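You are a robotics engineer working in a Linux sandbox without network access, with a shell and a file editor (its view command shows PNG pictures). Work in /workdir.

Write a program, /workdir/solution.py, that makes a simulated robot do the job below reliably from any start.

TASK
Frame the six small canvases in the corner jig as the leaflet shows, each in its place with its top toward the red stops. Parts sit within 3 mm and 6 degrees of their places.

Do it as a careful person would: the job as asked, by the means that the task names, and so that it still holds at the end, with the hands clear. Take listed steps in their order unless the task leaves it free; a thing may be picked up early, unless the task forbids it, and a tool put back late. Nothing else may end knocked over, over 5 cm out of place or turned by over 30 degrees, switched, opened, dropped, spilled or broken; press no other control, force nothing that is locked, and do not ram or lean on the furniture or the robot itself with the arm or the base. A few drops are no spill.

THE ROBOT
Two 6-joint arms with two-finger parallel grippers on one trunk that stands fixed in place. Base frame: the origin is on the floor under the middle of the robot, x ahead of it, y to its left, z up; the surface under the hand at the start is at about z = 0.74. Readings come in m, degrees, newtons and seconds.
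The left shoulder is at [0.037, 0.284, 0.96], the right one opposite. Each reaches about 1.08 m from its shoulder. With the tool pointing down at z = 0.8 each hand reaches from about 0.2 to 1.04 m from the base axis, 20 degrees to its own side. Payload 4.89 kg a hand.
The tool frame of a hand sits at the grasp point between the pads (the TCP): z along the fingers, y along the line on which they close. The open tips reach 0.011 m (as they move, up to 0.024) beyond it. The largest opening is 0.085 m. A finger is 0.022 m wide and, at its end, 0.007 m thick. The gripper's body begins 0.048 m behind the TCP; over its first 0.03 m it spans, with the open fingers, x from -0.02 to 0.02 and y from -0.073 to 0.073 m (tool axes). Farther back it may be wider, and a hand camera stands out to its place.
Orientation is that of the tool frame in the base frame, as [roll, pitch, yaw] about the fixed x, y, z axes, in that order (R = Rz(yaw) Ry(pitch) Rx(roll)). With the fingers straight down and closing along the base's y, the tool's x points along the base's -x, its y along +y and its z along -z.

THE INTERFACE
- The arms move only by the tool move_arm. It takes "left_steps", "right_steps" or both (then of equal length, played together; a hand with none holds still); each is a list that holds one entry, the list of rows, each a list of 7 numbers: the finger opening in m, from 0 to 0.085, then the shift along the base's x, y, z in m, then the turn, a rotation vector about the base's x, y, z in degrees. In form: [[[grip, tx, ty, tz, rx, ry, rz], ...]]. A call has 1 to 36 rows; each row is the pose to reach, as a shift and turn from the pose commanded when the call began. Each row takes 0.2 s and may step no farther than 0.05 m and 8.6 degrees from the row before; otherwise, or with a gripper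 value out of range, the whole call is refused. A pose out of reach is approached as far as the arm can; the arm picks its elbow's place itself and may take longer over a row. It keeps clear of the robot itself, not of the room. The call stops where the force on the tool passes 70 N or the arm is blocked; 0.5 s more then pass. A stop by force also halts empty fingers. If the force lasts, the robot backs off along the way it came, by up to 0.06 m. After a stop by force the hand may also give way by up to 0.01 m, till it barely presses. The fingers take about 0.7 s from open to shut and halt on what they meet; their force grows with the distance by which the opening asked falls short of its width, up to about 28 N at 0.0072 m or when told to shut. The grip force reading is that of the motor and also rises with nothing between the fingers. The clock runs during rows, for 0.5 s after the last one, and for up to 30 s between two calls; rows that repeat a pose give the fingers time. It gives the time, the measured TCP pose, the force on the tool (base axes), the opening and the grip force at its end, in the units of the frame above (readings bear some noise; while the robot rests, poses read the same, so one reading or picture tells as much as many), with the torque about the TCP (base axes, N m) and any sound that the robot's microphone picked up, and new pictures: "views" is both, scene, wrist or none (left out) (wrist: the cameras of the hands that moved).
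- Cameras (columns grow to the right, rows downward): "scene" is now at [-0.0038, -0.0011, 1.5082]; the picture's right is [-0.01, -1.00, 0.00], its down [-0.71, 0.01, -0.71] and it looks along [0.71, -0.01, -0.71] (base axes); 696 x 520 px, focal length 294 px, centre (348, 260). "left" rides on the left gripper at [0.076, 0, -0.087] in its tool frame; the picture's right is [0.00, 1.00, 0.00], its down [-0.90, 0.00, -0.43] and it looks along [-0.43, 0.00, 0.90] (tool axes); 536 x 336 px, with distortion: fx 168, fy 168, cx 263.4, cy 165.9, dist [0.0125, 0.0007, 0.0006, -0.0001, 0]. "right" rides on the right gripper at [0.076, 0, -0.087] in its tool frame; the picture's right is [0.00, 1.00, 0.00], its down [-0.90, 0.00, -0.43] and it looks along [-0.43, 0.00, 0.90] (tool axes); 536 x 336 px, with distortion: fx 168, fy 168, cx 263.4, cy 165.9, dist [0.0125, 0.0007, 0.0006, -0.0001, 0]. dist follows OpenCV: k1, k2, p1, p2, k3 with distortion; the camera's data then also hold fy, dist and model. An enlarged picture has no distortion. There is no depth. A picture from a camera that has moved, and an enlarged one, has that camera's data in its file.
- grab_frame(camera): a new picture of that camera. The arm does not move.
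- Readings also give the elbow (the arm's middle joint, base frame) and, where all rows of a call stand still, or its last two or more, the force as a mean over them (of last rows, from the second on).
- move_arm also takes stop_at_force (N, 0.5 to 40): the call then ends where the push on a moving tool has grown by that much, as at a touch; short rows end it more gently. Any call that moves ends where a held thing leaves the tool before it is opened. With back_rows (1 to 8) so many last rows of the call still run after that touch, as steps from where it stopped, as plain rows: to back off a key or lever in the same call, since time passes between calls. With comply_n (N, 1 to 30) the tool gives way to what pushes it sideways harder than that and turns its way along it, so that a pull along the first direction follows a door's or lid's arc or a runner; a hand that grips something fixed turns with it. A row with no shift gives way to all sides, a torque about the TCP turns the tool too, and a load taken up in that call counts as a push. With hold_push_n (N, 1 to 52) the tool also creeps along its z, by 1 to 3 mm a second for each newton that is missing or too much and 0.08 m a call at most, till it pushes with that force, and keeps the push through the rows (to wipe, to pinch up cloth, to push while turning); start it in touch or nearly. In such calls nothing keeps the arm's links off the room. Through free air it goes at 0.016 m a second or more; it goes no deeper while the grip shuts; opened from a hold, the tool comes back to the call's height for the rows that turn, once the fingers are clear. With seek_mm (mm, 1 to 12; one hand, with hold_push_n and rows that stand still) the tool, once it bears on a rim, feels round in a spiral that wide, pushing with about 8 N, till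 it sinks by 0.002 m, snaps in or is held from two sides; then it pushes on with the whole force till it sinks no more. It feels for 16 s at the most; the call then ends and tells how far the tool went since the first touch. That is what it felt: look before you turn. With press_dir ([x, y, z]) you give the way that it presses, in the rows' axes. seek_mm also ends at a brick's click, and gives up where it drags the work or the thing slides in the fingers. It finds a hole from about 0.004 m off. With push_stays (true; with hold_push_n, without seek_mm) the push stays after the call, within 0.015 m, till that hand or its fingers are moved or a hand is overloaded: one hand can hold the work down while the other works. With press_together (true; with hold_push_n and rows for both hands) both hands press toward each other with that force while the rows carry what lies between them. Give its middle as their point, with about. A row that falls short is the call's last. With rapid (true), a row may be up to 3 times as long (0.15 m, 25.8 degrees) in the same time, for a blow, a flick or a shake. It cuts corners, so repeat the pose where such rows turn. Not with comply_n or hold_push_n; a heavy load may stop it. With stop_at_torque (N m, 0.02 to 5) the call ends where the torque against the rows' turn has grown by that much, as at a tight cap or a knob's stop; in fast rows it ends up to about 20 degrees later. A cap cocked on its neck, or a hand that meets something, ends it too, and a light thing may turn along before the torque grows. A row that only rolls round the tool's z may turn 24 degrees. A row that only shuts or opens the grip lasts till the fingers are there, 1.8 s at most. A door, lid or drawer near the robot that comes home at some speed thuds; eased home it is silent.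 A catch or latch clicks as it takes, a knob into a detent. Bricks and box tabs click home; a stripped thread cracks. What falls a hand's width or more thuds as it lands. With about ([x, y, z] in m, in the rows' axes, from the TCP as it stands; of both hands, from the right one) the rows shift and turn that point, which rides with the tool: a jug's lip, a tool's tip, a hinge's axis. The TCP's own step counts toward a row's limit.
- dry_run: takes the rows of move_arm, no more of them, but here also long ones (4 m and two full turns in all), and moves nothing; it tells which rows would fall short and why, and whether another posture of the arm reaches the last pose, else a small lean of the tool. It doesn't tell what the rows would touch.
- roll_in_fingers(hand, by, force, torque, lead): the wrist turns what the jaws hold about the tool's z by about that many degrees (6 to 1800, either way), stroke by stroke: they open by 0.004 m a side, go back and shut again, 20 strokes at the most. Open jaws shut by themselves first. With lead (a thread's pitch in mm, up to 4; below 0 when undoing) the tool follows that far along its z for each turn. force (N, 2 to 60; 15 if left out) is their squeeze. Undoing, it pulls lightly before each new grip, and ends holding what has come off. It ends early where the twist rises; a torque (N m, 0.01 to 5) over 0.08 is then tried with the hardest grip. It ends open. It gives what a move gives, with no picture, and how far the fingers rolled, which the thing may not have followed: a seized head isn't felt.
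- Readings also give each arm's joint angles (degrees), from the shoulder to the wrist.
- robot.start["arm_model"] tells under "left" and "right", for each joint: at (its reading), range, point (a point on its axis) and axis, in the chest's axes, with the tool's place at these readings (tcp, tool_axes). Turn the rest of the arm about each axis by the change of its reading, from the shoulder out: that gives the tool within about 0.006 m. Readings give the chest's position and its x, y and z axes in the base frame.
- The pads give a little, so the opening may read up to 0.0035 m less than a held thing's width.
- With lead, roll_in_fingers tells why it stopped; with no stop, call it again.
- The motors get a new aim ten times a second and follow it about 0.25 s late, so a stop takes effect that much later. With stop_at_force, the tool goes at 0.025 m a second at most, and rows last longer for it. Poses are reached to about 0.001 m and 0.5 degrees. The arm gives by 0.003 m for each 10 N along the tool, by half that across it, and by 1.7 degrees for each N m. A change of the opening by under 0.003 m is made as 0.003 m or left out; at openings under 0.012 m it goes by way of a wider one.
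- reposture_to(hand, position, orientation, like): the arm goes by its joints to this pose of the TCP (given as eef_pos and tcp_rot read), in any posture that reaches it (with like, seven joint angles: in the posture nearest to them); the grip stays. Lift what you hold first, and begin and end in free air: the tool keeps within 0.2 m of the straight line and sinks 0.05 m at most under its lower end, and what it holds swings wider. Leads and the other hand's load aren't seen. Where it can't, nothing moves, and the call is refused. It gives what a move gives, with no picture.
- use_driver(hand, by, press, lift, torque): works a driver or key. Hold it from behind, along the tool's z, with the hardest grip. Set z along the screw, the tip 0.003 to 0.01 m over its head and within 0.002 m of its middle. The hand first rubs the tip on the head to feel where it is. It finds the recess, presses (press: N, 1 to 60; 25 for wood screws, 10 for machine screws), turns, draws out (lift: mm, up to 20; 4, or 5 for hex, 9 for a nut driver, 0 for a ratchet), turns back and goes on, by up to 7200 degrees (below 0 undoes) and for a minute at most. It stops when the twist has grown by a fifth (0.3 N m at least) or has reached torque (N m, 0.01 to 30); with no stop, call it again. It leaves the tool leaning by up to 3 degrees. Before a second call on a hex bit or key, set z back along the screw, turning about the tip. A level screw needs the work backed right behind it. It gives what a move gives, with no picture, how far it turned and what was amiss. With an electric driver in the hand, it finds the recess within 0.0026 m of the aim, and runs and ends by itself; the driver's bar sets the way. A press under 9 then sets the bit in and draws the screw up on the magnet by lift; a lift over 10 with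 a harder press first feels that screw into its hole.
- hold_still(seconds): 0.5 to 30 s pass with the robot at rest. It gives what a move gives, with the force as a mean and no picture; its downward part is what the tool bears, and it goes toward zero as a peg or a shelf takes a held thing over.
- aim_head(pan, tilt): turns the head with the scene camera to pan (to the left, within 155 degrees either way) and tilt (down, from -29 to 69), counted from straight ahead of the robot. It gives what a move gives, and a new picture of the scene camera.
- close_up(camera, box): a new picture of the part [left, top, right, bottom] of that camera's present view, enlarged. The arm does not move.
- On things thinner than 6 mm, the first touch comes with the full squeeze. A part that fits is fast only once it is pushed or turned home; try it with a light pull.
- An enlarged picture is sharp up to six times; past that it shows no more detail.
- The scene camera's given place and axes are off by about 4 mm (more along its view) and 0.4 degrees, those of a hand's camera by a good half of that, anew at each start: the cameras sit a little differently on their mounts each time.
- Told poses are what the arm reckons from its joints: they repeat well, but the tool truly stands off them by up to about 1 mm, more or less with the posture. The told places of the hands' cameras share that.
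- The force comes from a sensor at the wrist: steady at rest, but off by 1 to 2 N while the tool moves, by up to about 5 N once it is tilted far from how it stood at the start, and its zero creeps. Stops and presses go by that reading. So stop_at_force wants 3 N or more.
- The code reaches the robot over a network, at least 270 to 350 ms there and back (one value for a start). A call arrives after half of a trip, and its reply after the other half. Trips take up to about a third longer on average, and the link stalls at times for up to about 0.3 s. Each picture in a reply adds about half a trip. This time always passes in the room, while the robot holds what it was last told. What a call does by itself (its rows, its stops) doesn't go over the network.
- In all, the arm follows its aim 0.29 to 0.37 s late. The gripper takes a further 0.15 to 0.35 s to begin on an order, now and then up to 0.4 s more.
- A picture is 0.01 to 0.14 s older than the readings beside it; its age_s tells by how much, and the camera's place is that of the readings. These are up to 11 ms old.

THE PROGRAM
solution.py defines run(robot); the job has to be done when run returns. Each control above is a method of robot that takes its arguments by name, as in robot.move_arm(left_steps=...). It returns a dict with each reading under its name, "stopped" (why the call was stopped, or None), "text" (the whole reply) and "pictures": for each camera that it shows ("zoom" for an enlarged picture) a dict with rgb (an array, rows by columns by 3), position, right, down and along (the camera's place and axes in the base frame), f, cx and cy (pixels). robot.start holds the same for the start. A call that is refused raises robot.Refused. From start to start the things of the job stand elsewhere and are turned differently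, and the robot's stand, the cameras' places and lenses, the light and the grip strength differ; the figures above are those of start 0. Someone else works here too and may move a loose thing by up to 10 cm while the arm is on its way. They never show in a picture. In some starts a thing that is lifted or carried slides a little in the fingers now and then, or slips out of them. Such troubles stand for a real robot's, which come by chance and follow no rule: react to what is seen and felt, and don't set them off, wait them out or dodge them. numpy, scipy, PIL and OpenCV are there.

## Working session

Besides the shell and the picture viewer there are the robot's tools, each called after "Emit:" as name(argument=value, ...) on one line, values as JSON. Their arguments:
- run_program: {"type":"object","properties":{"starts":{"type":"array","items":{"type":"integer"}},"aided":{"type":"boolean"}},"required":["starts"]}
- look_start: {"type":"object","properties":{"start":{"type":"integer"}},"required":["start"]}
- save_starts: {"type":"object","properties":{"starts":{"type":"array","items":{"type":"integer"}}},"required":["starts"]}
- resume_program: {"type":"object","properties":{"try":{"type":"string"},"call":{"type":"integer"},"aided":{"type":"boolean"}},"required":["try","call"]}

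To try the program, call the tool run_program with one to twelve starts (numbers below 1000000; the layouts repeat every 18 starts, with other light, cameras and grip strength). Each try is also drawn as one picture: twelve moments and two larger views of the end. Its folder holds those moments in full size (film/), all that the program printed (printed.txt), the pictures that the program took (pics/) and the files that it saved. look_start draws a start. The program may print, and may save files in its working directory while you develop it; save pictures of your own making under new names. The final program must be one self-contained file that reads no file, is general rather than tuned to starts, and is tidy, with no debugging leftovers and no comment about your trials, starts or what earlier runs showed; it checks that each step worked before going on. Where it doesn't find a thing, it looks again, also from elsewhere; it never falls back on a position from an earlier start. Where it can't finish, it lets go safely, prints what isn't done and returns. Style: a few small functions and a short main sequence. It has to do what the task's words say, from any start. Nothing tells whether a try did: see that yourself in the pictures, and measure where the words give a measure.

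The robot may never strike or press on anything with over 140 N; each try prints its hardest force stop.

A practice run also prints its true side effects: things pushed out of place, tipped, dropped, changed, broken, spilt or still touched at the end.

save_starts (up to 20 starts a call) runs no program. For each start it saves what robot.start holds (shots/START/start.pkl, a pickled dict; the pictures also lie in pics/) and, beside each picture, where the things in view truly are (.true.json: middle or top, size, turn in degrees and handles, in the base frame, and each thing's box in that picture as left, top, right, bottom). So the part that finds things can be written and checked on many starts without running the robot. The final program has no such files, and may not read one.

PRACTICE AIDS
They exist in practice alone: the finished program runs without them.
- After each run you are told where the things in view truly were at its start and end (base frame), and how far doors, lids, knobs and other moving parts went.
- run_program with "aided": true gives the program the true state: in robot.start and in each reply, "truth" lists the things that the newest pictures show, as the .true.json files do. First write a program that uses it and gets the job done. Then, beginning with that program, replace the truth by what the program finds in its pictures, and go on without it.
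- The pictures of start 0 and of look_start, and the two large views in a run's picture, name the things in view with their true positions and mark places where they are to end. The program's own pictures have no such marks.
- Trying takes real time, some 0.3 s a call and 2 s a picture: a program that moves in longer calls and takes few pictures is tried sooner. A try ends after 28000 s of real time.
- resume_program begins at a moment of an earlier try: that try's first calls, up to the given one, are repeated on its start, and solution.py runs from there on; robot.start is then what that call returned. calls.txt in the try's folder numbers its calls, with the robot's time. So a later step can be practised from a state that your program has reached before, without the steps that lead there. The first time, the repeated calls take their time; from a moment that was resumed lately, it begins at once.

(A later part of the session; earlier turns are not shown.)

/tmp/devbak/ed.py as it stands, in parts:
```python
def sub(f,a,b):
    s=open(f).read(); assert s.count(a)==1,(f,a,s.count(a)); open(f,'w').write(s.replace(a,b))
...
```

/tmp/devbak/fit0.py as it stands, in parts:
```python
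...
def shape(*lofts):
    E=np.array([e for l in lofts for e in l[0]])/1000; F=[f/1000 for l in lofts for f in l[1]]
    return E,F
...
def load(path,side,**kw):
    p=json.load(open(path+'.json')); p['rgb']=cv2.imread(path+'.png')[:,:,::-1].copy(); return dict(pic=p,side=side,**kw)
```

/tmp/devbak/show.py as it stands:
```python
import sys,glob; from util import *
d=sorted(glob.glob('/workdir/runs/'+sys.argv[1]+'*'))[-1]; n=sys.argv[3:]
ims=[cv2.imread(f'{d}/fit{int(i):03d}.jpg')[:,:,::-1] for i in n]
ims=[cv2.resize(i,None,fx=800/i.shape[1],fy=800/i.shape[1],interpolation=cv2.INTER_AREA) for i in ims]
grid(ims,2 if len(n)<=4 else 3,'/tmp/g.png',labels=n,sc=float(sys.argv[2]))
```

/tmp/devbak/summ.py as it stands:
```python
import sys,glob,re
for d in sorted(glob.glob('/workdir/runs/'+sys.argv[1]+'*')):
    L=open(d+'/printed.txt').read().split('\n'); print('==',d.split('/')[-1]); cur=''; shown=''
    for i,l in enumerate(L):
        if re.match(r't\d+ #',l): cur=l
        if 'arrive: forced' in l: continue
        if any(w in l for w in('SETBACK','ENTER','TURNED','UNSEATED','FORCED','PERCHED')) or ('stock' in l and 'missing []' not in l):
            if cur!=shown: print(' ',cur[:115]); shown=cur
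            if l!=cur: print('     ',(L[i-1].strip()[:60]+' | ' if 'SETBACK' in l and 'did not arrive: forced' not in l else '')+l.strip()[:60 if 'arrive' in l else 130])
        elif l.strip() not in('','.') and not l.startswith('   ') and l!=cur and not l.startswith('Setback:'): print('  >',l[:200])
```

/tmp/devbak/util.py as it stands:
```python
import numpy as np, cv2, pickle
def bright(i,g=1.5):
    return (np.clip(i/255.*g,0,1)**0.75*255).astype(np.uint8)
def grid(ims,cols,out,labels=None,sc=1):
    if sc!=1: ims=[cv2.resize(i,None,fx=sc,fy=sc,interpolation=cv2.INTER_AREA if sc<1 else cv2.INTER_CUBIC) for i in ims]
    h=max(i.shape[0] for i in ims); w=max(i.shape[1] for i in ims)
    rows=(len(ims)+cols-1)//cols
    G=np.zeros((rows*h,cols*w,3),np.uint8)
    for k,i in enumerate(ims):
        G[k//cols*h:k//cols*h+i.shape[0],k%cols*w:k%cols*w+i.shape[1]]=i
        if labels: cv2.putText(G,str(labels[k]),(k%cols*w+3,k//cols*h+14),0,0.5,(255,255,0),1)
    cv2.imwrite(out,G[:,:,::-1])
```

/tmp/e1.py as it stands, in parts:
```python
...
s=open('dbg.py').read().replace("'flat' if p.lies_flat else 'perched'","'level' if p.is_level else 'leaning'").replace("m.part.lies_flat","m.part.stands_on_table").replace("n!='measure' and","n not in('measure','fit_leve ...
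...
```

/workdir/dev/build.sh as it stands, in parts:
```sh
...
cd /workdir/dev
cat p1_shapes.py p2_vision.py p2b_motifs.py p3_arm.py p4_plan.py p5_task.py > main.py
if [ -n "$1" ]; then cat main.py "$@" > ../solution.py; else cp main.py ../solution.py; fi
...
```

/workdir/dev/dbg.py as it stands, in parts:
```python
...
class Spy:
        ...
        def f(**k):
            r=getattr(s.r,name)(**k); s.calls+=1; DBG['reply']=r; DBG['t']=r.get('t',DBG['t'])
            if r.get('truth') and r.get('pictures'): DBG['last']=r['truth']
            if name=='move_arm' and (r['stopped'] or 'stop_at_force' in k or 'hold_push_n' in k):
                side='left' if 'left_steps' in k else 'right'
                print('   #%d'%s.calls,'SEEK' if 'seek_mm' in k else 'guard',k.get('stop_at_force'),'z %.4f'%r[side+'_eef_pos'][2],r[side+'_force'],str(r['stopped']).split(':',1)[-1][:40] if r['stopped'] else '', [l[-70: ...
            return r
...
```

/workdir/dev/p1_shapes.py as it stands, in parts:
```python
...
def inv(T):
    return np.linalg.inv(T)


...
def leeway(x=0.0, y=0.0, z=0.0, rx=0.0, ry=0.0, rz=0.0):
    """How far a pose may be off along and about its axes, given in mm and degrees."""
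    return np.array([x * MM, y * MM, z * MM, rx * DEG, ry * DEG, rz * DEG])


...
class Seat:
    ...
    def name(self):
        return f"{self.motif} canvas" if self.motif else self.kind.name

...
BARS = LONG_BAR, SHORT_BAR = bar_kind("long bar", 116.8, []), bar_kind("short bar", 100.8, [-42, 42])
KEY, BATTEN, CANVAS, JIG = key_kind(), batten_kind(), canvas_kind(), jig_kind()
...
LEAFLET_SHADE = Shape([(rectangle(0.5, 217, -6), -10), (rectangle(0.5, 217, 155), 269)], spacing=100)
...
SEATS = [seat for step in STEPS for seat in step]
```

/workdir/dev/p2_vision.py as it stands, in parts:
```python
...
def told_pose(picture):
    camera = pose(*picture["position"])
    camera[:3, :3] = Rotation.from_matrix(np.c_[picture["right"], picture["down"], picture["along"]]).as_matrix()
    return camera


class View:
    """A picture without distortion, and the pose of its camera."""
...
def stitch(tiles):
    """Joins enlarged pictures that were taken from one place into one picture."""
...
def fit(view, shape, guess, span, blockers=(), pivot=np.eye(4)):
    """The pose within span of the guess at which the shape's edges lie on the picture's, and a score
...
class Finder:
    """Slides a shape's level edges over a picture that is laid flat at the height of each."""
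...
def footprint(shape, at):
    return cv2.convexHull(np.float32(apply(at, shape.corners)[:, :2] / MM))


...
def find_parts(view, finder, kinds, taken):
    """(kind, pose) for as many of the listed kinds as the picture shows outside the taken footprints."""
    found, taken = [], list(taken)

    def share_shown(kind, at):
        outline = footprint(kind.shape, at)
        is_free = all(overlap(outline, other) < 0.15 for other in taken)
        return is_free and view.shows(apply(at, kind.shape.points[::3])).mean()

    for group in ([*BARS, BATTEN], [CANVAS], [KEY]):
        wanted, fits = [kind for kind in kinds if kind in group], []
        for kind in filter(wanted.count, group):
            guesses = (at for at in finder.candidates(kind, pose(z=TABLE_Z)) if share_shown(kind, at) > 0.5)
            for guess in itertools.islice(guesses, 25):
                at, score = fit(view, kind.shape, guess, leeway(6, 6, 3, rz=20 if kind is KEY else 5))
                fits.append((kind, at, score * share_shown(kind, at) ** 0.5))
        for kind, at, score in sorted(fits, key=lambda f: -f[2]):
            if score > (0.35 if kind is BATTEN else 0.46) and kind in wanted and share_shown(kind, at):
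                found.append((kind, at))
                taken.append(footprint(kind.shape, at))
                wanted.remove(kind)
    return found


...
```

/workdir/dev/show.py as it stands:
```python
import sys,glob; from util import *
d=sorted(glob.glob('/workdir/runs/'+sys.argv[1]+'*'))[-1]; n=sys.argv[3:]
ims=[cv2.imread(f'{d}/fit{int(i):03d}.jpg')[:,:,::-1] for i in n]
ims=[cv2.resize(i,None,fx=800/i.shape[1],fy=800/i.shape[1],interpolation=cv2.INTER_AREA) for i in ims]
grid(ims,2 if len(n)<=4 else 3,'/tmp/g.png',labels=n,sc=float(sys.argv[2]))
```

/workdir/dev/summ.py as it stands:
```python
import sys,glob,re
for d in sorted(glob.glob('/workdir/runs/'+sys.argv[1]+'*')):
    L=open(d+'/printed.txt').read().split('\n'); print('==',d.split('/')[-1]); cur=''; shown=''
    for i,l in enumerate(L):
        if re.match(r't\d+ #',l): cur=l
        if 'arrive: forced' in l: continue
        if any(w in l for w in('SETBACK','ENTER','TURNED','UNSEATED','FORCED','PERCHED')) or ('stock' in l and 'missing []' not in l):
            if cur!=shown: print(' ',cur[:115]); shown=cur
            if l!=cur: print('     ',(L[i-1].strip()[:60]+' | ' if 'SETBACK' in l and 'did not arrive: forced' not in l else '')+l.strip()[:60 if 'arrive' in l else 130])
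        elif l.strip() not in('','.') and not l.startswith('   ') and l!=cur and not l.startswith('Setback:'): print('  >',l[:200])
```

```bash
cd /workdir/dev; python3 summ.py 036 | cut -c1-175; grep -h "  ends " ../runs/036*/printed.txt | sort | awk '{print $2,$3}' | uniq -c | head -12
```

```text
== 036_start54
  t38 #21 long bar left from [0.709, 0.083] w 10 lean 0 skew 0 cant 0 to [-0.079, 0.0]  
      #30 guard None z 0.8110 [-0.4, 0.2, 0.4]  the held thing lef | SETBACK the left arm did not arrive: stopped in row 12 (left
      stock 15 missing ['long bar'] 0.07
      ENTER long bar in  leaning truth [0.699, -0.017, 0.77] off [-1.  0. -1.] yaw -44.0/136 tilt 4/4
  t143 #47 long bar left from [0.698, -0.016] w 10 lean 0 skew 0 cant 0 to [-0.06, 0.196] STAGE PERCHED
  t610 #309 batten right from [0.705, -0.389] w 49.4 lean 0 skew 0 cant 0 to [0.042, 0.0]  
      #318 guard None z 0.8262 [0.6, -1.3, -0.4]  the held thing l | SETBACK the right arm did not arrive: stopped in row 19 (rig
      stock 5 missing ['canvas', 'canvas'] 0.35
      ENTER canvas REJECTED  level truth [0.881, -0.336, 0.748] off [-72. 251.   6.] yaw -103.0/179 tilt 0/0
      ENTER canvas REJECTED  level truth [0.881, -0.336, 0.748] off [-72. 251.   6.] yaw -103.0/179 tilt 0/0
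      ENTER canvas REJECTED  level truth [0.881, -0.336, 0.748] off [-72. 251.   7.] yaw -103.0/179 tilt 0/0
      ENTER canvas REJECTED  leaning truth [0.881, -0.336, 0.748] off [  9. 254.  32.] yaw -103.0/179 tilt 0/23
      ENTER canvas REJECTED  leaning truth [0.946, -0.51, 0.751] off [-29. -14.  36.] yaw -99.0/-89 tilt 0/46
      ENTER canvas REJECTED  leaning truth [0.946, -0.51, 0.751] off [ 36. -12.  36.] yaw -99.0/6 tilt 0/45
  t1471 #643 batten left from [0.908, 0.248] w 49.4 lean 0 skew 0 cant 0 to [0.02, 0.196] STAGE 
      fit245 sight 0.28 [7.6 -0.5 0.8|0.0 0.0 1.0] f213 | SETBACK the batten is not where it was seen
      stock 4 missing ['batten', 'canvas', 'canvas'] 0.35
      ENTER knot in  level truth [0.867, 0.262, 0.75] off [ 1. -1. -4.] yaw 72.0/72 tilt 0/0
      ENTER ladybird in  level truth [0.976, 0.234, 0.751] off [ 1. -1. -5.] yaw -10.0/-10 tilt 0/0
      ENTER batten in  level truth [0.807, -0.105, 0.765] off [-0.  0.  2.] yaw 90.0/89 tilt 0/1
  t1714 #708 batten right from [0.807, -0.105] w 49.4 lean 0 skew 0 cant 0 to [0.02, 0.196] STAGE PERCHED
  t1944 #838 knot left from [0.868, 0.261] w 50 lean 0 skew 0 cant 0 to [-0.042, -0.066]  
      #848 guard None z 0.8138 [-0.5, -0.4, 0.8]  the held thing l | SETBACK the left arm did not arrive: stopped in row 14 (left
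  > All six canvases are framed.
  > VERDICT OK worst 1.4
  > JIG [0.7647, -0.1047, 0.7482] 0.04 t 2162.9 cpu 591
== 036_start55
  t638 #332 dandelion right from [0.635, -0.409] w 50 lean 0 skew 0 cant 0 to [0.042, 0.066]  
      jaws 56.2 asked 46.7 F 0.3 | SETBACK the canvas was not gripped
  > All six canvases are framed.
  > VERDICT OK worst 1.4
  > JIG [0.6148, -0.2053, 0.7487] -0.02 t 901.8 cpu 59
== 036_start56
  t604 #320 dandelion right from [0.983, -0.508] w 50 lean -30 skew 0 cant 0 to [0.12, -0.286] STAGE 
      #328 guard None z 0.7661 [-0.6, 1.3, 0.2]  the held thing le | SETBACK the right arm did not arrive: stopped in row 1 (righ
  > All six canvases are framed.
  > VERDICT [('bow tie key', [0.644, -0.192, 0.756], 135.0)] worst 2.1
  > JIG [0.7156, -0.1052, 0.7492] -0.07 t 972.4 cpu 60
== 036_start57
  t164 #85 short bar right from [0.698, 0.161] w 10 lean 0 skew 0 cant 0 to [-0.0, 0.095]  
      jaws 0.0 asked 0.0 F 24.7 | SETBACK the short bar was not gripped
  > All six canvases are framed.
  > VERDICT OK worst 1.3
  > JIG [0.765, -0.1051, 0.749] -0.14 t 940.1 cpu 66
== 036_start58
  t167 #85 short bar right from [0.549, 0.169] w 10 lean 0 skew 0 cant 0 to [-0.0, 0.095]  
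      #94 guard None z 0.8004 [0.2, -0.6, -0.1]  the held thing le | SETBACK the right arm did not arrive: stopped in row 7 (righ
  t551 #290 batten right from [0.576, -0.31] w 49.4 lean 0 skew 0 cant 0 to [0.042, -0.0]  
      #299 guard None z 0.8154 [0.4, -0.8, 0.3]  the held thing le | SETBACK the right arm did not arrive: stopped in row 7 (righ
  t809 #425 knot left from [0.674, 0.385] w 50 lean 0 skew 0 cant 0 to [-0.042, -0.066]  
      fit141 sight 0.06 [-3.7 -8.5 -0.2|0.0 0.0 3.8] f498 | SETBACK the canvas is not where it was seen
  > All six canvases are framed.
  > VERDICT OK worst 0.8
  > JIG [0.6148, -0.1049, 0.7496] 0.01 t 1024.6 cpu 78
== 036_start59
  t39 #21 long bar left from [0.698, 0.039] w 10 lean 0 skew 0 cant 0 to [-0.079, 0.0]  
      fit7 sight 0.17 [-13.5 -7.0 -0.1|0.0 0.0 1.7] f203 | SETBACK the long bar is not where it was seen
  > All six canvases are framed.
  > VERDICT OK worst 1.7
  > JIG [0.7652, -0.155, 0.7488] 0.08 t 981.3 cpu 73
      1 0.47 measure_hold
      1 0.49 measure_hold
      1 0.56 sight
      1 0.57 measure_hold
      3 0.60 measure_hold
      1 0.63 measure_hold
      2 0.64 measure_hold
      2 0.64 sight
      1 0.65 measure_hold
      4 0.67 measure_hold
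      1 0.67 sight
      2 0.68 measure_hold
```

```bash
cd /workdir/dev; grep -n "inspect" ../runs/036_start56/printed.txt | tail -2; grep -n "sits" ../runs/036_start56/printed.txt | tail -22 | cut -c1-90; sed -n '/^t610 #309/,/^t1471/p' ../runs/036_start54/printed.txt | cut -c1-190 | head -24
```

```text
201:   fit108 inspect 0.79 [0.6 0.2 -0.2|0.0 0.0 0.0] f222
301:   fit167 inspect 0.78 [0.4 0.2 -0.6|0.0 0.0 0.0] f220
233:   fit129 sits 0.81 [0.6 -0.6 -1.3|0.0 0.0 0.2] f469
234:   fit130 sits 0.88 [0.7 -0.3 -1.7|0.8 -0.4 0.2] f469
254:   fit139 sits 0.84 [-0.2 -0.1 -1.0|0.0 0.0 0.1] f469
255:   fit140 sits 0.91 [-0.1 0.1 -1.4|0.7 -0.2 0.1] f469
267:   fit147 sits 0.77 [-0.1 -0.6 -1.5|0.0 0.0 -0.2] f481
268:   fit148 sits 0.82 [-0.1 -0.2 -2.1|0.8 -0.3 -0.3] f481
280:   fit155 sits 0.76 [-0.4 0.1 -1.2|0.0 0.0 0.1] f477
281:   fit156 sits 0.81 [-0.4 0.4 -1.7|0.7 0.3 0.1] f477
299:   fit165 sits 0.75 [0.2 0.2 -1.7|0.0 0.0 -0.1] f473
300:   fit166 sits 0.78 [0.3 0.3 -2.0|0.7 -0.3 -0.2] f473
302:   fit168 sits 0.87 [-0.0 1.3 -0.6|0.0 0.0 -0.2] f563
303:   fit169 sits 0.88 [-0.0 1.1 -0.9|-0.4 0.2 -0.2] f563
304:   fit170 sits 0.81 [-0.7 -1.9 -1.2|0.0 0.0 -0.1] f423
305:   fit171 sits 0.82 [-0.6 -1.9 -1.4|0.1 -0.2 -0.1] f423
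306:   fit172 sits 0.91 [-0.7 -1.4 -1.5|0.0 0.0 -0.2] f424
307:   fit173 sits 0.91 [-0.4 -1.1 -0.6|-0.3 -0.0 -0.6] f424
308:   fit174 sits 0.80 [-0.1 -1.0 -1.3|0.0 0.0 0.1] f563
309:   fit175 sits 0.87 [-0.4 -0.7 -1.9|0.9 0.3 -0.1] f563
310:   fit176 sits 0.81 [0.2 -1.3 -0.9|0.0 0.0 -0.2] f563
311:   fit177 sits 0.84 [0.5 -1.1 -1.5|0.6 -0.3 -0.0] f563
312:   fit178 sits 0.89 [-1.1 -1.5 -1.9|0.0 0.0 -0.1] f423
313:   fit179 sits 0.90 [-1.1 -1.5 -2.0|0.2 -0.0 -0.1] f423
t610 #309 batten right from [0.705, -0.389] w 49.4 lean 0 skew 0 cant 0 to [0.042, 0.0]  
   fit97 sight 0.60 [-0.2 -0.3 0.4|0.0 0.0 0.0] f207
   #314 guard 6 z 0.7648 [0.6, -0.6, -0.1]  
   jaws 49.1 asked 41.4 F 27.4
   #318 guard None z 0.8262 [0.6, -1.3, -0.4]  the held thing left the tool; the comma 
   SETBACK the right arm did not arrive: stopped in row 19 (right hand): the held thing left the tool; the commanded pose is now the measured one
Setback: the right arm did not arrive: stopped in row 19 (right hand): the held thing left the tool; the commanded pose is now the measured one
   fit98 inspect 0.74 [0.3 0.1 0.1|0.0 0.0 -0.1] f220
   fit99 sits 0.73 [-0.6 0.3 0.6|0.0 0.0 -0.3] f294
   fit100 sits 0.72 [-0.6 0.3 0.6|0.4 -0.1 -0.3] f294
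   fit101 sits 0.78 [0.1 0.0 1.1|0.0 0.0 0.3] f677
   fit102 sits 0.82 [0.2 -0.3 1.9|0.3 0.4 0.5] f677
   fit103 sits 0.75 [-0.5 -0.3 0.8|0.0 0.0 -0.1] f670
   fit104 sits 0.80 [-0.7 -0.8 2.0|0.2 0.3 -0.1] f670
   fit105 sits 0.65 [-0.1 0.6 0.8|0.0 0.0 0.6] f807
   fit106 sits 0.65 [-0.1 1.2 1.9|-0.6 -0.1 0.6] f807
   fit107 sits 0.64 [-0.3 -0.8 0.6|0.0 0.0 0.3] f820
   fit108 sits 0.66 [-0.3 -1.1 1.3|0.6 -0.0 0.2] f820
   stock 5 missing ['canvas', 'canvas'] 0.35
   fit109 STRAY canvas 0.73 at [0.904, -0.105, 0.757] around [0.81, -0.1] truth [0.881, -0.336, 0.748] off [ 29. 231.  14.] yaw -103.0/1 tilt 0/52
   fit110 look_again 0.42 [-2.0 -8.6 4.4|0.9 8.5 5.8] f674
   fit111 look_again 0.27 [0.0 4.0 1.6|1.6 -0.0 -0.0] f674
   fit112 STRAY canvas 0.47 at [0.809, -0.086, 0.747] around [0.81, -0.1] truth [0.881, -0.336, 0.748] off [-72. 250.   6.] yaw -103.0/179 tilt 0/0
   fit113 look_again 0.53 [2.4 -0.6 4.4|-4.0 0.4 0.4] f518
```

```bash
cd /workdir/dev; python3 show.py 036_start56 0.55 167 108; cp /tmp/g.png /tmp/g1.png; python3 show.py 036_start54 0.55 98 245; python3 - <<'E'
import cv2,numpy as np
a=cv2.imread('/tmp/g1.png');b=cv2.imread('/tmp/g.png');w=min(a.shape[1],b.shape[1]);cv2.imwrite('/tmp/g.png',np.vstack([a[:,:w],b[:,:w]]))
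E
```

```text
(no output)
```

View /tmp/g.png

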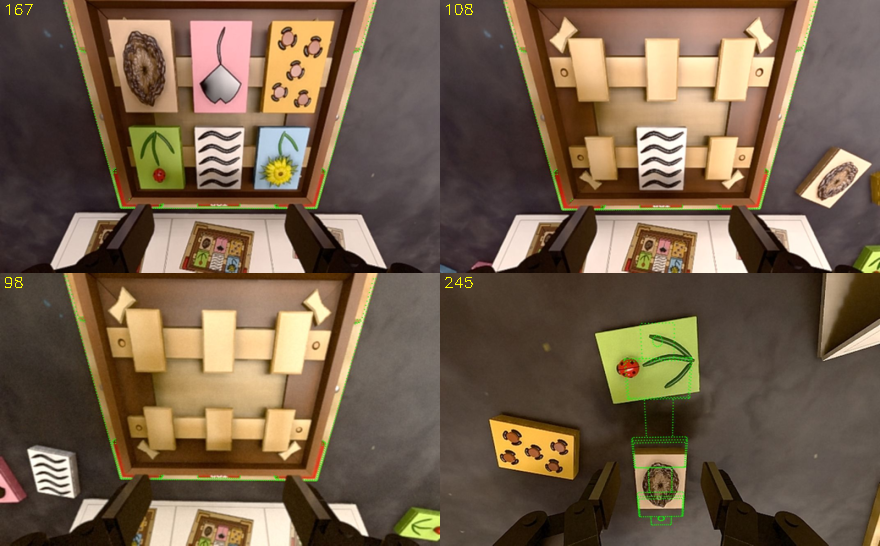

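```bash
cd /workdir/dev; python3 - <<'E'
from ed import *
sub('p2_vision.py','''    found, taken = [], list(taken)
''','''    found, taken, wanted = [], list(taken), list(kinds)
''')
sub('p2_vision.py','''    for group in ([*BARS, BATTEN], [CANVAS], [KEY]):
        wanted, fits = [kind for kind in kinds if kind in group], []
''','''    for group, least in (([*BARS, BATTEN], 0.5), ([CANVAS], 0.46), ([BATTEN], 0.35), ([KEY], 0.46)):
        fits = []
''')
sub('p2_vision.py','''score > (0.35 if kind is BATTEN else 0.46) and''','''score > least and''')
E
./build.sh dbg.py
cat > t_surv2.py <<'E'
import time, sys, pickle, glob, json
exec(''.join(open(f).read() for f in ('p1_shapes.py','p2_vision.py','p2b_motifs.py','p3_arm.py')))
from util import *
def pic(f):
    j=json.load(open(f)); j['rgb']=cv2.imread(f[:-5]+'.png')[:,:,::-1].copy(); return j
def surveys(d):
    F=sorted(glob.glob(d+'/pics/*_zoom.json'),key=lambda f:int(f.split('/')[-1].split('_')[0])); F=[f for f in F if json.load(open(f))['position'][2]>1.4]
    return [F[i:i+3] for i in range(0,len(F),3)]
def run_one(d,k,kinds):
    S=surveys(d); low,high,jig,lf,_,_=pickle.load(open(d+'/bench.pkl','rb'))
    P=stitch([pic(f) for f in S[0]]); v=View(P,told_pose(P))
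    seen,score=fit(v,JIG.shape,jig,leeway(0,0,8,1.5,1.5,1.2),pivot=inv(jig)@v.camera); cam=jig@inv(seen)@v.camera
    v=View(stitch([pic(f) for f in S[k]]),cam); v.blockers=[(LEAFLET_SHADE,lf)]; t0=time.time()
    R=find_parts(v,Finder(v,low-.02,high+.02),kinds,[footprint(JIG.shape,jig),footprint(LEAFLET_SHADE,lf)])
    out={}
    for kd,at in R: out.setdefault(kd.name[:5],[]).append(round(fit(v,kd.shape,at,leeway(.2))[1],2))
    print(d[-11:],k,len(S),len(R),out,'t%.0f'%(time.time()-t0),flush=True)
if sys.argv[1]=='x': run_one('/workdir/runs/036_start54',3,[BATTEN]+[CANVAS]*6)
else:
  for d in [x for a in sys.argv[1:] for x in sorted(glob.glob('/workdir/runs/'+a+'*'))]: run_one(d,1,[s.kind for s in SEATS])
E
export OMP_NUM_THREADS=1; (timeout 550 python3 t_surv2.py x; timeout 500 python3 t_surv2.py 036 027) > /tmp/a.txt 2>&1 & timeout 550 python3 t_surv2.py 023 024 > /tmp/b.txt 2>&1; wait; cat /tmp/a.txt /tmp/b.txt | cut -c1-230
```

```text
1524 main.py
036_start54 3 6 6 {'canva': [0.84, 0.83, 0.83, 0.82, 0.8, 0.76]} t7
036_start54 1 6 16 {'short': [0.88, 0.74], 'long ': [0.89, 0.85], 'batte': [0.75, 0.7], 'canva': [0.84, 0.83, 0.83, 0.82, 0.8, 0.75], 'bow t': [0.69, 0.68, 0.67, 0.62]} t12
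036_start55 1 3 16 {'long ': [0.88, 0.82], 'short': [0.84, 0.84], 'batte': [0.74, 0.71], 'canva': [0.88, 0.83, 0.81, 0.8, 0.79, 0.75], 'bow t': [0.64, 0.48, 0.55, 0.56]} t13
036_start56 1 3 16 {'long ': [0.9, 0.85], 'short': [0.85, 0.8], 'batte': [0.74, 0.67], 'canva': [0.88, 0.83, 0.81, 0.81, 0.77, 0.7], 'bow t': [0.73, 0.69, 0.65, 0.65]} t11
036_start57 1 3 16 {'long ': [0.87, 0.86], 'short': [0.86, 0.74], 'batte': [0.73, 0.68], 'canva': [0.85, 0.84, 0.78, 0.77, 0.77, 0.74], 'bow t': [0.74, 0.74, 0.68, 0.54]} t11
036_start58 1 5 16 {'long ': [0.82, 0.68], 'short': [0.81, 0.76], 'batte': [0.69, 0.58], 'canva': [0.88, 0.87, 0.83, 0.83, 0.82, 0.82], 'bow t': [0.64, 0.63, 0.57, 0.52]} t12
036_start59 1 3 16 {'long ': [0.87, 0.85], 'short': [0.83, 0.68], 'batte': [0.73, 0.62], 'canva': [0.85, 0.84, 0.83, 0.83, 0.82, 0.76], 'bow t': [0.74, 0.67, 0.68, 0.7]} t12
027_start21 1 15 16 {'long ': [0.87, 0.84], 'short': [0.83, 0.73], 'batte': [0.72, 0.7], 'canva': [0.83, 0.83, 0.81, 0.8, 0.78, 0.73], 'bow t': [0.64, 0.71, 0.71, 0.54]} t13
027_start23 1 14 16 {'long ': [0.88, 0.84], 'short': [0.83, 0.68], 'batte': [0.71, 0.64], 'canva': [0.84, 0.82, 0.81, 0.81, 0.77, 0.72], 'bow t': [0.63, 0.59, 0.65, 0.69]} t13
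027_start27 1 10 16 {'long ': [0.91, 0.8], 'short': [0.86, 0.81], 'batte': [0.77, 0.68], 'canva': [0.85, 0.84, 0.83, 0.82, 0.75, 0.74], 'bow t': [0.72, 0.74, 0.75, 0.66]} t12
027_start31 1 21 16 {'long ': [0.85, 0.77], 'short': [0.79, 0.71], 'batte': [0.68, 0.66], 'canva': [0.82, 0.81, 0.8, 0.78, 0.68, 0.65], 'bow t': [0.63, 0.56, 0.67, 0.6]} t12
027_start34 1 12 16 {'long ': [0.91, 0.85], 'short': [0.87, 0.79], 'batte': [0.75, 0.73], 'canva': [0.84, 0.83, 0.81, 0.81, 0.78, 0.72], 'bow t': [0.71, 0.64, 0.62, 0.59]} t13
027_start38 1 18 16 {'long ': [0.89, 0.87], 'short': [0.86, 0.82], 'batte': [0.78, 0.69], 'canva': [0.88, 0.87, 0.84, 0.83, 0.82, 0.79], 'bow t': [0.79, 0.79, 0.73, 0.68]} t14
/023_start0 1 4 16 {'short': [0.88, 0.71], 'long ': [0.87, 0.85], 'batte': [0.71, 0.71], 'canva': [0.84, 0.83, 0.82, 0.82, 0.81, 0.76], 'bow t': [0.71, 0.61, 0.69, 0.57]} t14
023_start10 1 5 16 {'long ': [0.87, 0.75], 'short': [0.85, 0.79], 'batte': [0.74, 0.63], 'canva': [0.86, 0.83, 0.81, 0.8, 0.79, 0.74], 'bow t': [0.64, 0.64, 0.6, 0.57]} t11
/023_start6 1 3 16 {'short': [0.86, 0.85], 'long ': [0.85, 0.73], 'batte': [0.74, 0.71], 'canva': [0.87, 0.83, 0.72, 0.71, 0.72, 0.67], 'bow t': [0.68, 0.7, 0.64, 0.54]} t12
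/023_start7 1 3 16 {'long ': [0.9, 0.82], 'short': [0.86, 0.8], 'batte': [0.75, 0.73], 'canva': [0.87, 0.85, 0.85, 0.84, 0.83, 0.8], 'bow t': [0.73, 0.72, 0.65, 0.64]} t12
/023_start8 1 3 16 {'long ': [0.86, 0.77], 'short': [0.83, 0.75], 'batte': [0.71, 0.62], 'canva': [0.84, 0.84, 0.8, 0.8, 0.76, 0.66], 'bow t': [0.67, 0.69, 0.63, 0.5]} t12
/023_start9 1 4 16 {'long ': [0.87, 0.77], 'short': [0.81, 0.78], 'batte': [0.72, 0.61], 'canva': [0.84, 0.82, 0.8, 0.79, 0.74, 0.71], 'bow t': [0.7, 0.66, 0.67, 0.48]} t12
024_start11 1 6 16 {'long ': [0.88, 0.71], 'short': [0.83, 0.74], 'batte': [0.75, 0.63], 'canva': [0.84, 0.84, 0.82, 0.8, 0.75, 0.68], 'bow t': [0.72, 0.74, 0.66, 0.66]} t14
024_start12 1 8 14 {'short': [0.85, 0.77], 'long ': [0.81], 'batte': [0.8, 0.77], 'canva': [0.84, 0.83, 0.82, 0.82, 0.79, 0.77], 'bow t': [0.73, 0.69, 0.71]} t13
024_start14 1 2 16 {'short': [0.82, 0.74], 'long ': [0.8, 0.73], 'batte': [0.71, 0.65], 'canva': [0.85, 0.82, 0.72, 0.83, 0.68, 0.67], 'bow t': [0.69, 0.71, 0.62, 0.5]} t13
024_start15 1 2 16 {'long ': [0.9, 0.86], 'short': [0.85, 0.81], 'batte': [0.77, 0.65], 'canva': [0.85, 0.84, 0.83, 0.82, 0.82, 0.72], 'bow t': [0.65, 0.65, 0.71, 0.58]} t13
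024_start16 1 3 16 {'long ': [0.85, 0.85], 'short': [0.83, 0.78], 'batte': [0.78, 0.75], 'canva': [0.86, 0.85, 0.85, 0.84, 0.84, 0.75], 'bow t': [0.7, 0.65, 0.67, 0.69]} t12
024_start17 1 3 16 {'short': [0.86, 0.8], 'long ': [0.83, 0.83], 'batte': [0.77, 0.77], 'canva': [0.84, 0.81, 0.81, 0.78, 0.76, 0.74], 'bow t': [0.62, 0.71, 0.68, 0.68]} t14
```

```bash
cd /workdir/dev; sed -n '/^t638 #332/,/^t7/p' ../runs/036_start55/printed.txt | cut -c1-190 | head -24; sed -n '/^t164 #85/,/^t2/p' ../runs/036_start57/printed.txt | cut -c1-190 | head -14; sed -n 332,345p ../runs/036_start55/calls.txt
```

```text
t638 #332 dandelion right from [0.635, -0.409] w 50 lean 0 skew 0 cant 0 to [0.042, 0.066]  
   fit113 sight 0.76 [-0.2 -0.3 -0.0|0.0 0.0 -0.0] f502
   #337 guard 6 z 0.7638 [0.5, -0.2, 0.7]  
   jaws 56.2 asked 46.7 F 0.3
   SETBACK the canvas was not gripped
Setback: the canvas was not gripped
   fit114 inspect 0.68 [0.7 -0.3 -0.0|0.0 0.0 0.1] f225
   fit115 sits 0.59 [0.6 -0.8 0.1|0.0 0.0 -0.3] f302
   fit116 sits 0.59 [0.6 -0.9 0.1|-0.8 0.0 -0.3] f302
   fit117 sits 0.75 [0.9 -0.8 -1.5|0.0 0.0 -0.1] f575
   fit118 sits 0.77 [1.1 -0.7 -1.9|0.0 -0.5 -0.1] f575
   fit119 sits 0.82 [-1.0 0.7 -1.2|0.0 0.0 0.0] f575
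   fit120 sits 0.83 [-1.0 0.6 -1.4|-0.1 0.1 0.0] f575
   fit121 sits 0.67 [-0.3 0.0 1.1|0.0 0.0 0.9] f632
   fit122 sits 0.68 [-0.3 0.4 2.0|-0.5 -0.6 1.1] f632
   fit123 sits 0.68 [0.1 1.2 0.8|0.0 0.0 0.1] f832
   fit124 sits 0.71 [0.1 1.4 1.7|-1.1 -0.0 0.0] f832
   fit125 sits 0.70 [-0.6 -0.5 0.8|0.0 0.0 -1.7] f633
   fit126 sits 0.72 [-1.0 -1.0 2.2|0.3 0.8 -1.4] f633
   stock 4 missing [] 0.16
t684 #362 dandelion right from [0.635, -0.409] w 50 lean 0 skew 0 cant 0 to [0.042, 0.066]  
   fit127 sight 0.76 [-0.1 -0.3 -0.4|0.0 0.0 0.1] f502
   #367 guard 6 z 0.7631 [0.4, -0.2, 0.4]  
   jaws 47.9 asked 46.7 F 3.2
t164 #85 short bar right from [0.698, 0.161] w 10 lean 0 skew 0 cant 0 to [-0.0, 0.095]  
   fit31 sight 0.79 [-0.7 -0.7 -0.4|0.0 0.0 -0.2] f227
   ends 0.79 sight
   #90 guard 6 z 0.7764 [0.2, -0.5, 0.9]  
   jaws 0.0 asked 0.0 F 24.7
   SETBACK the short bar was not gripped
Setback: the short bar was not gripped
   fit32 inspect 0.81 [0.2 0.2 0.0|0.0 0.0 0.1] f234
   fit33 sits 0.82 [-0.6 0.7 0.3|0.0 0.0 -0.1] f251
   fit34 sits 0.84 [-0.4 0.6 0.8|0.2 0.7 0.1] f251
   fit35 sits 0.75 [0.2 0.4 -0.2|0.0 0.0 0.1] f380
   fit36 sits 0.79 [0.0 0.6 -0.1|1.0 -0.2 -0.0] f380
   fit37 sits 0.71 [0.1 0.2 -0.0|0.0 0.0 0.1] f263
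   fit38 sits 0.73 [0.2 0.4 -0.0|1.2 0.5 0.4] f263
332 638.9 s close_up
333 643.7 s move_arm
334 645.0 s hold_still
335 645.4 s close_up
336 646.9 s move_arm
337 649.0 s move_arm
338 650.2 s move_arm
339 652.6 s move_arm
340 654.0 s move_arm
341 655.8 s move_arm
342 657.5 s move_arm
343 661.4 s move_arm
344 665.4 s move_arm
345 666.7 s hold_still
```

Emit:
run_program(starts=[60,61,62,63,64,65], aided=true)

```text
start 60: the program ran to its end; ended at 1077 s after 581 calls; force stops 0; side effects: none; picture: runs/037_start60/film.png
truly, at the start (base frame, m): long frame bar middle [0.643, 0.08, 0.752], turned -2.0 degrees; short frame bar middle [0.625, 0.155, 0.752], turned 175.0 degrees; long frame bar middle [0.666, -0.275, 0.752], turned 2.0 degrees; short frame bar middle [0.662, -0.369, 0.752], turned -10.0 degrees; bow tie key middle [0.629, -0.561, 0.747], turned 121.0 degrees; bow tie key middle [0.992, -0.457, 0.747], turned 165.0 degrees; bow tie key middle [0.55, -0.07, 0.747], turned -108.0 degrees; bow tie key middle [0.677, 0.365, 0.747], turned 144.0 degrees; mounting batten middle [0.798, 0.398, 0.748], turned 61.0 degrees; mounting batten middle [0.678, -0.475, 0.748], turned 1.0 degrees; dandelion canvas middle [0.978, -0.389, 0.751], turned 55.0 degrees; zebra canvas middle [0.864, -0.353, 0.748], turned -102.0 degrees; ladybird canvas middle [0.862, 0.214, 0.751], turned -85.0 degrees; leopard canvas middle [0.994, 0.25, 0.748], turned -52.0 degrees; ginkgo canvas middle [0.842, -0.441, 0.748], turned -90.0 degrees; knot canvas middle [0.656, 0.241, 0.75], turned -83.0 degrees
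truly, at the end (base frame, m): long frame bar middle [0.636, -0.105, 0.761], turned -90.0 degrees; short frame bar middle [0.716, -0.01, 0.761], turned -180.0 degrees; long frame bar middle [0.794, -0.105, 0.761], turned 90.0 degrees; short frame bar middle [0.716, -0.2, 0.761], turned 0.0 degrees; bow tie key middle [0.645, -0.192, 0.756], turned 137.0 degrees; bow tie key middle [0.644, -0.018, 0.756], turned -136.0 degrees; bow tie key middle [0.786, -0.018, 0.756], turned 135.0 degrees; mounting batten middle [0.758, -0.105, 0.765], turned 90.0 degrees; mounting batten middle [0.674, -0.105, 0.765], turned 90.0 degrees; dandelion canvas middle [0.758, -0.039, 0.776], turned -90.0 degrees; zebra canvas middle [0.758, -0.105, 0.773], turned -90.0 degrees; ladybird canvas middle [0.758, -0.171, 0.776], turned -90.0 degrees; leopard canvas middle [0.673, -0.039, 0.773], turned -90.0 degrees; ginkgo canvas middle [0.673, -0.105, 0.773], turned -90.0 degrees; knot canvas middle [0.674, -0.171, 0.775], turned -90.0 degrees
                                                                                                                                                                                                                                                                                                                                                                                                                                                                                                                                                                                                                                                                                                                                                                                                                                                                                                                                                                                                                                                                                                                                                                                                                                                                                                                                                                                                                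                                                                                                                                                                                                                                                                                                                                                                                                                                                                                                                                                                                                                                                                                                                                                                                                                                                                                                                                                                                                                                                                                                                                                                                  .

start 61: the program ran to its end; ended at 879 s after 473 calls; force stops 0; side effects: none; picture: runs/037_start61/film.png
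truly, at the start (base frame, m): long frame bar middle [0.591, 0.089, 0.752], turned 1.0 degrees; short frame bar middle [0.569, 0.316, 0.752], turned -153.0 degrees; long frame bar middle [0.627, -0.325, 0.752], turned 1.0 degrees; short frame bar middle [0.624, -0.423, 0.752], turned -1.0 degrees; bow tie key middle [0.647, -0.584, 0.747], turned -86.0 degrees; bow tie key middle [0.812, -0.592, 0.747], turned 34.0 degrees; bow tie key middle [0.693, -0.006, 0.747], turned -6.0 degrees; bow tie key middle [0.751, 0.144, 0.747], turned 27.0 degrees; mounting batten middle [0.586, 0.173, 0.748], turned 10.0 degrees; mounting batten middle [0.625, -0.51, 0.748], turned 8.0 degrees; dandelion canvas middle [0.805, -0.478, 0.751], turned -1.0 degrees; zebra canvas middle [0.784, -0.392, 0.748], turned -89.0 degrees; ladybird canvas middle [0.877, 0.127, 0.751], turned 83.0 degrees; leopard canvas middle [0.81, 0.273, 0.748], turned 138.0 degrees; ginkgo canvas middle [0.958, -0.469, 0.748], turned -145.0 degrees; knot canvas middle [0.863, 0.387, 0.75], turned -89.0 degrees
truly, at the end (base frame, m): long frame bar middle [0.586, -0.155, 0.761], turned -90.0 degrees; short frame bar middle [0.665, -0.06, 0.761], turned 180.0 degrees; long frame bar middle [0.744, -0.155, 0.761], turned 90.0 degrees; short frame bar middle [0.665, -0.25, 0.761], turned 0.0 degrees; bow tie key middle [0.736, -0.242, 0.756], turned 45.0 degrees; bow tie key middle [0.736, -0.068, 0.756], turned -45.0 degrees; bow tie key middle [0.594, -0.068, 0.756], turned 44.0 degrees; mounting batten middle [0.623, -0.156, 0.765], turned -90.0 degrees; mounting batten middle [0.707, -0.156, 0.765], turned 90.0 degrees; dandelion canvas middle [0.708, -0.09, 0.776], turned -90.0 degrees; zebra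 canvas middle [0.707, -0.156, 0.773], turned -90.0 degrees; ladybird canvas middle [0.707, -0.222, 0.776], turned -90.0 degrees; leopard canvas middle [0.623, -0.09, 0.773], turned -90.0 degrees; ginkgo canvas middle [0.624, -0.156, 0.773], turned -90.0 degrees; knot canvas middle [0.623, -0.222, 0.775], turned -90.0 degrees
                                                                                                                                                                                                                                                                                                                                                                                                                                                                                                                                                                                                                                                                                                                                                                                                                                                                                                                                                                                                                                                                                                                                                                                                                                                                                                                                                                                                                                                                                                                                                                                                                                                                                                                                                                                                                                                                                                                                                                                                                                                                                                                                                        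                                                                                                                                                                                                                                                                                                                                                                                                                                          .

start 62: the program ran to its end; ended at 947 s after 525 calls; force stops 0; side effects: none; picture: runs/037_start62/film.png
truly, at the start (base frame, m): long frame bar middle [0.656, 0.084, 0.752], turned 3.0 degrees; short frame bar middle [0.626, 0.433, 0.752], turned -13.0 degrees; long frame bar middle [0.712, -0.287, 0.752], turned 10.0 degrees; short frame bar middle [0.665, -0.372, 0.752], turned -3.0 degrees; bow tie key middle [0.82, -0.508, 0.747], turned -99.0 degrees; bow tie key middle [0.546, -0.266, 0.747], turned -13.0 degrees; bow tie key middle [0.876, 0.203, 0.747], turned -144.0 degrees; bow tie key middle [0.601, 0.153, 0.747], turned 79.0 degrees; mounting batten middle [0.636, 0.263, 0.748], turned 8.0 degrees; mounting batten middle [0.677, -0.442, 0.748], turned -1.0 degrees; dandelion canvas middle [0.919, -0.513, 0.751], turned -92.0 degrees; zebra canvas middle [0.922, -0.401, 0.748], turned 174.0 degrees; ladybird canvas middle [0.967, 0.175, 0.751], turned -12.0 degrees; leopard canvas middle [0.838, 0.332, 0.748], turned 91.0 degrees; ginkgo canvas middle [0.686, -0.527, 0.748], turned 136.0 degrees; knot canvas middle [0.751, 0.157, 0.75], turned -94.0 degrees
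truly, at the end (base frame, m): long frame bar middle [0.636, -0.105, 0.761], turned -90.0 degrees; short frame bar middle [0.716, -0.01, 0.761], turned 180.0 degrees; long frame bar middle [0.794, -0.105, 0.761], turned 90.0 degrees; short frame bar middle [0.716, -0.2, 0.761], turned 0.0 degrees; bow tie key middle [0.786, -0.192, 0.756], turned -135.0 degrees; bow tie key middle [0.644, -0.192, 0.756], turned -44.0 degrees; bow tie key middle [0.786, -0.018, 0.756], turned 135.0 degrees; bow tie key middle [0.644, -0.018, 0.756], turned 43.0 degrees; mounting batten middle [0.673, -0.105, 0.765], turned -90.0 degrees; mounting batten middle [0.758, -0.104, 0.765], turned 90.0 degrees; dandelion canvas middle [0.757, -0.038, 0.776], turned -90.0 degrees; zebra canvas middle [0.757, -0.104, 0.773], turned -90.0 degrees; ladybird canvas middle [0.758, -0.17, 0.776], turned -90.0 degrees; leopard canvas middle [0.674, -0.039, 0.773], turned -90.0 degrees; ginkgo canvas middle [0.673, -0.105, 0.773], turned -90.0 degrees; knot canvas middle [0.673, -0.171, 0.775], turned -90.0 degrees
                                                                                                                                                                                                                                                                                                                                                                                                                                                                                                                                                                                                                                                                                                                                                                                                                                                                                                                                                                                                                                                                                                                                                                                                                                                                                                                                                 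                                                                                                                                                                                                                                                                                                                                                                                                                                                                                                                                                                                                                                                                                                                                                                                                                                                                                                                                                                                                                                                                                                                                                                                                                                                 .

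start 63: the program ran to its end; ended at 1007 s after 541 calls; force stops 0; side effects: none; picture: runs/037_start63/film.png
truly, at the start (base frame, m): long frame bar middle [0.7, 0.09, 0.752], turned -4.0 degrees; short frame bar middle [0.69, 0.161, 0.752], turned -1.0 degrees; long frame bar middle [0.693, -0.304, 0.752], turned 2.0 degrees; short frame bar middle [0.72, -0.379, 0.752], turned -2.0 degrees; bow tie key middle [0.688, -0.522, 0.747], turned 112.0 degrees; bow tie key middle [0.799, -0.546, 0.747], turned 157.0 degrees; bow tie key middle [0.854, 0.345, 0.747], turned -66.0 degrees; bow tie key middle [0.603, 0.361, 0.747], turned 174.0 degrees; mounting batten middle [0.71, 0.245, 0.748], turned -2.0 degrees; mounting batten middle [0.713, -0.463, 0.748], turned -2.0 degrees; dandelion canvas middle [1.046, -0.507, 0.751], turned -89.0 degrees; zebra canvas middle [0.878, -0.502, 0.748], turned -144.0 degrees; ladybird canvas middle [1.012, 0.209, 0.751], turned -86.0 degrees; leopard canvas middle [0.711, 0.353, 0.748], turned -68.0 degrees; ginkgo canvas middle [0.881, -0.318, 0.748], turned 12.0 degrees; knot canvas middle [0.874, 0.083, 0.75], turned -8.0 degrees
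truly, at the end (base frame, m): long frame bar middle [0.686, -0.105, 0.761], turned -90.0 degrees; short frame bar middle [0.766, -0.01, 0.761], turned 180.0 degrees; long frame bar middle [0.844, -0.105, 0.761], turned 90.0 degrees; short frame bar middle [0.766, -0.2, 0.761], turned 0.0 degrees; bow tie key middle [0.694, -0.018, 0.756], turned -137.0 degrees; bow tie key middle [0.836, -0.018, 0.756], turned -46.0 degrees; bow tie key middle [0.694, -0.192, 0.756], turned 136.0 degrees; mounting batten middle [0.724, -0.105, 0.765], turned -90.0 degrees; mounting batten middle [0.807, -0.106, 0.765], turned 90.0 degrees; dandelion canvas middle [0.807, -0.04, 0.776], turned -90.0 degrees; zebra canvas middle [0.807, -0.106, 0.773], turned -90.0 degrees; ladybird canvas middle [0.808, -0.172, 0.776], turned -90.0 degrees; leopard canvas middle [0.724, -0.039, 0.773], turned -90.0 degrees; ginkgo canvas middle [0.724, -0.105, 0.773], turned -90.0 degrees; knot canvas middle [0.723, -0.171, 0.775], turned -90.0 degrees
                                                                                                                                                                                                                                                                                                                                                                                                                                                                                                                                                                                                                                                                                                                                                                                                                                                                                                                                                                                                                                                                                                                                                                                                                                                                                                                                                                                                                 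                                                                                                                                                                                                                                                                                                                                                                                                                                                                                                                                                                                                                                                                                                                                                                                                                                                                                                                                                                                                                                                                                                                                                                                 .

start 64: the program ran to its end; ended at 857 s after 464 calls; force stops 0; side effects: none; picture: runs/037_start64/film.png
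truly, at the start (base frame, m): long frame bar middle [0.673, 0.074, 0.752], turned 1.0 degrees; short frame bar middle [0.878, 0.303, 0.752], turned -65.0 degrees; long frame bar middle [0.668, -0.277, 0.752], turned 2.0 degrees; short frame bar middle [0.63, -0.37, 0.752], turned 2.0 degrees; bow tie key middle [0.576, -0.196, 0.747], turned -176.0 degrees; bow tie key middle [0.526, -0.3, 0.747], turned 107.0 degrees; bow tie key middle [0.781, 0.222, 0.747], turned -112.0 degrees; bow tie key middle [0.585, 0.152, 0.747], turned 147.0 degrees; mounting batten middle [0.636, 0.284, 0.748], turned 4.0 degrees; mounting batten middle [0.649, -0.523, 0.748], turned 1.0 degrees; dandelion canvas middle [0.888, -0.332, 0.751], turned -3.0 degrees; zebra canvas middle [0.841, -0.443, 0.748], turned -169.0 degrees; ladybird canvas middle [0.738, 0.381, 0.751], turned -107.0 degrees; leopard canvas middle [0.645, 0.402, 0.748], turned -24.0 degrees; ginkgo canvas middle [0.996, -0.361, 0.748], turned -41.0 degrees; knot canvas middle [0.696, 0.188, 0.75], turned -107.0 degrees
truly, at the end (base frame, m): long frame bar middle [0.636, -0.105, 0.761], turned -90.0 degrees; short frame bar middle [0.715, -0.01, 0.761], turned 180.0 degrees; long frame bar middle [0.794, -0.105, 0.761], turned 90.0 degrees; short frame bar middle [0.715, -0.2, 0.761], turned 0.0 degrees; bow tie key middle [0.786, -0.192, 0.756], turned -135.0 degrees; bow tie key middle [0.644, -0.192, 0.756], turned 135.0 degrees; bow tie key middle [0.644, -0.018, 0.756], turned -136.0 degrees; bow tie key middle [0.786, -0.018, 0.756], turned 133.0 degrees; mounting batten middle [0.673, -0.104, 0.765], turned -90.0 degrees; mounting batten middle [0.757, -0.104, 0.765], turned 90.0 degrees; dandelion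 canvas middle [0.757, -0.038, 0.776], turned -90.0 degrees; zebra canvas middle [0.757, -0.104, 0.773], turned -90.0 degrees; ladybird canvas middle [0.757, -0.17, 0.776], turned -90.0 degrees; leopard canvas middle [0.673, -0.038, 0.773], turned -90.0 degrees; ginkgo canvas middle [0.673, -0.104, 0.773], turned -90.0 degrees; knot canvas middle [0.672, -0.17, 0.775], turned -90.0 degrees
                                                                                                                                                                                                                                                                                                                                                                                                                                                                                                                                                                                                                                                                                                                                                                                                                                                                                                                                                                                                                                                                                                                                                                                                                                                                                                                                                                                                                                                                                                                                                                                                                                                                                                                                                                                                                                                                                                                                                                                                                                                                                       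                                                                                                                                                                                                                                                                                                                                                                                                                                                                                                           .

start 65: the program ran to its end; ended at 901 s after 490 calls; force stops 0; side effects: none; picture: runs/037_start65/film.png
truly, at the start (base frame, m): long frame bar middle [0.66, 0.09, 0.752], turned -1.0 degrees; short frame bar middle [0.684, 0.159, 0.752], turned 1.0 degrees; long frame bar middle [0.659, -0.307, 0.752], turned 1.0 degrees; short frame bar middle [0.665, -0.371, 0.752], turned 0.0 degrees; bow tie key middle [0.856, -0.465, 0.747], turned -162.0 degrees; bow tie key middle [0.834, -0.298, 0.747], turned 38.0 degrees; bow tie key middle [0.989, 0.331, 0.747], turned -19.0 degrees; bow tie key middle [0.698, 0.304, 0.747], turned -49.0 degrees; mounting batten middle [0.648, 0.236, 0.748], turned 4.0 degrees; mounting batten middle [0.63, -0.483, 0.748], turned -1.0 degrees; dandelion canvas middle [0.788, -0.529, 0.751], turned -25.0 degrees; zebra canvas middle [0.838, -0.358, 0.748], turned -87.0 degrees; ladybird canvas middle [0.72, 0.377, 0.751], turned 50.0 degrees; leopard canvas middle [0.893, 0.259, 0.748], turned 60.0 degrees; ginkgo canvas middle [0.95, -0.431, 0.748], turned -44.0 degrees; knot canvas middle [0.843, 0.173, 0.75], turned -89.0 degrees
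truly, at the end (base frame, m): long frame bar middle [0.636, -0.105, 0.761], turned -90.0 degrees; short frame bar middle [0.716, -0.01, 0.761], turned 180.0 degrees; long frame bar middle [0.794, -0.105, 0.761], turned 90.0 degrees; short frame bar middle [0.716, -0.2, 0.761], turned 0.0 degrees; bow tie key middle [0.645, -0.018, 0.756], turned -136.0 degrees; bow tie key middle [0.786, -0.192, 0.756], turned 45.0 degrees; bow tie key middle [0.644, -0.192, 0.756], turned -43.0 degrees; bow tie key middle [0.787, -0.018, 0.756], turned -45.0 degrees; mounting batten middle [0.674, -0.105, 0.765], turned -90.0 degrees; mounting batten middle [0.757, -0.105, 0.765], turned 90.0 degrees; dandelion canvas middle [0.758, -0.039, 0.776], turned -90.0 degrees; zebra canvas middle [0.758, -0.105, 0.773], turned -90.0 degrees; ladybird canvas middle [0.757, -0.171, 0.776], turned -90.0 degrees; leopard canvas middle [0.674, -0.039, 0.773], turned -90.0 degrees; ginkgo canvas middle [0.674, -0.105, 0.773], turned -90.0 degrees; knot canvas middle [0.673, -0.171, 0.775], turned -90.0 degrees
                                                                                                                                                                                                                                                                                                                                                                                                                                                                                                                                                                                                                                                                                                                                                                                                                                                                                                                                                                                                                                                                                                                                                                                                                                                                                                                                                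                                                                                                                                                                                                                                                                                                                                                                                                                                                                                                                                                                                                                                                                                                                                                                                                                                                                                                                                                                                                                                                                                                                                                                                                                                                  .
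```

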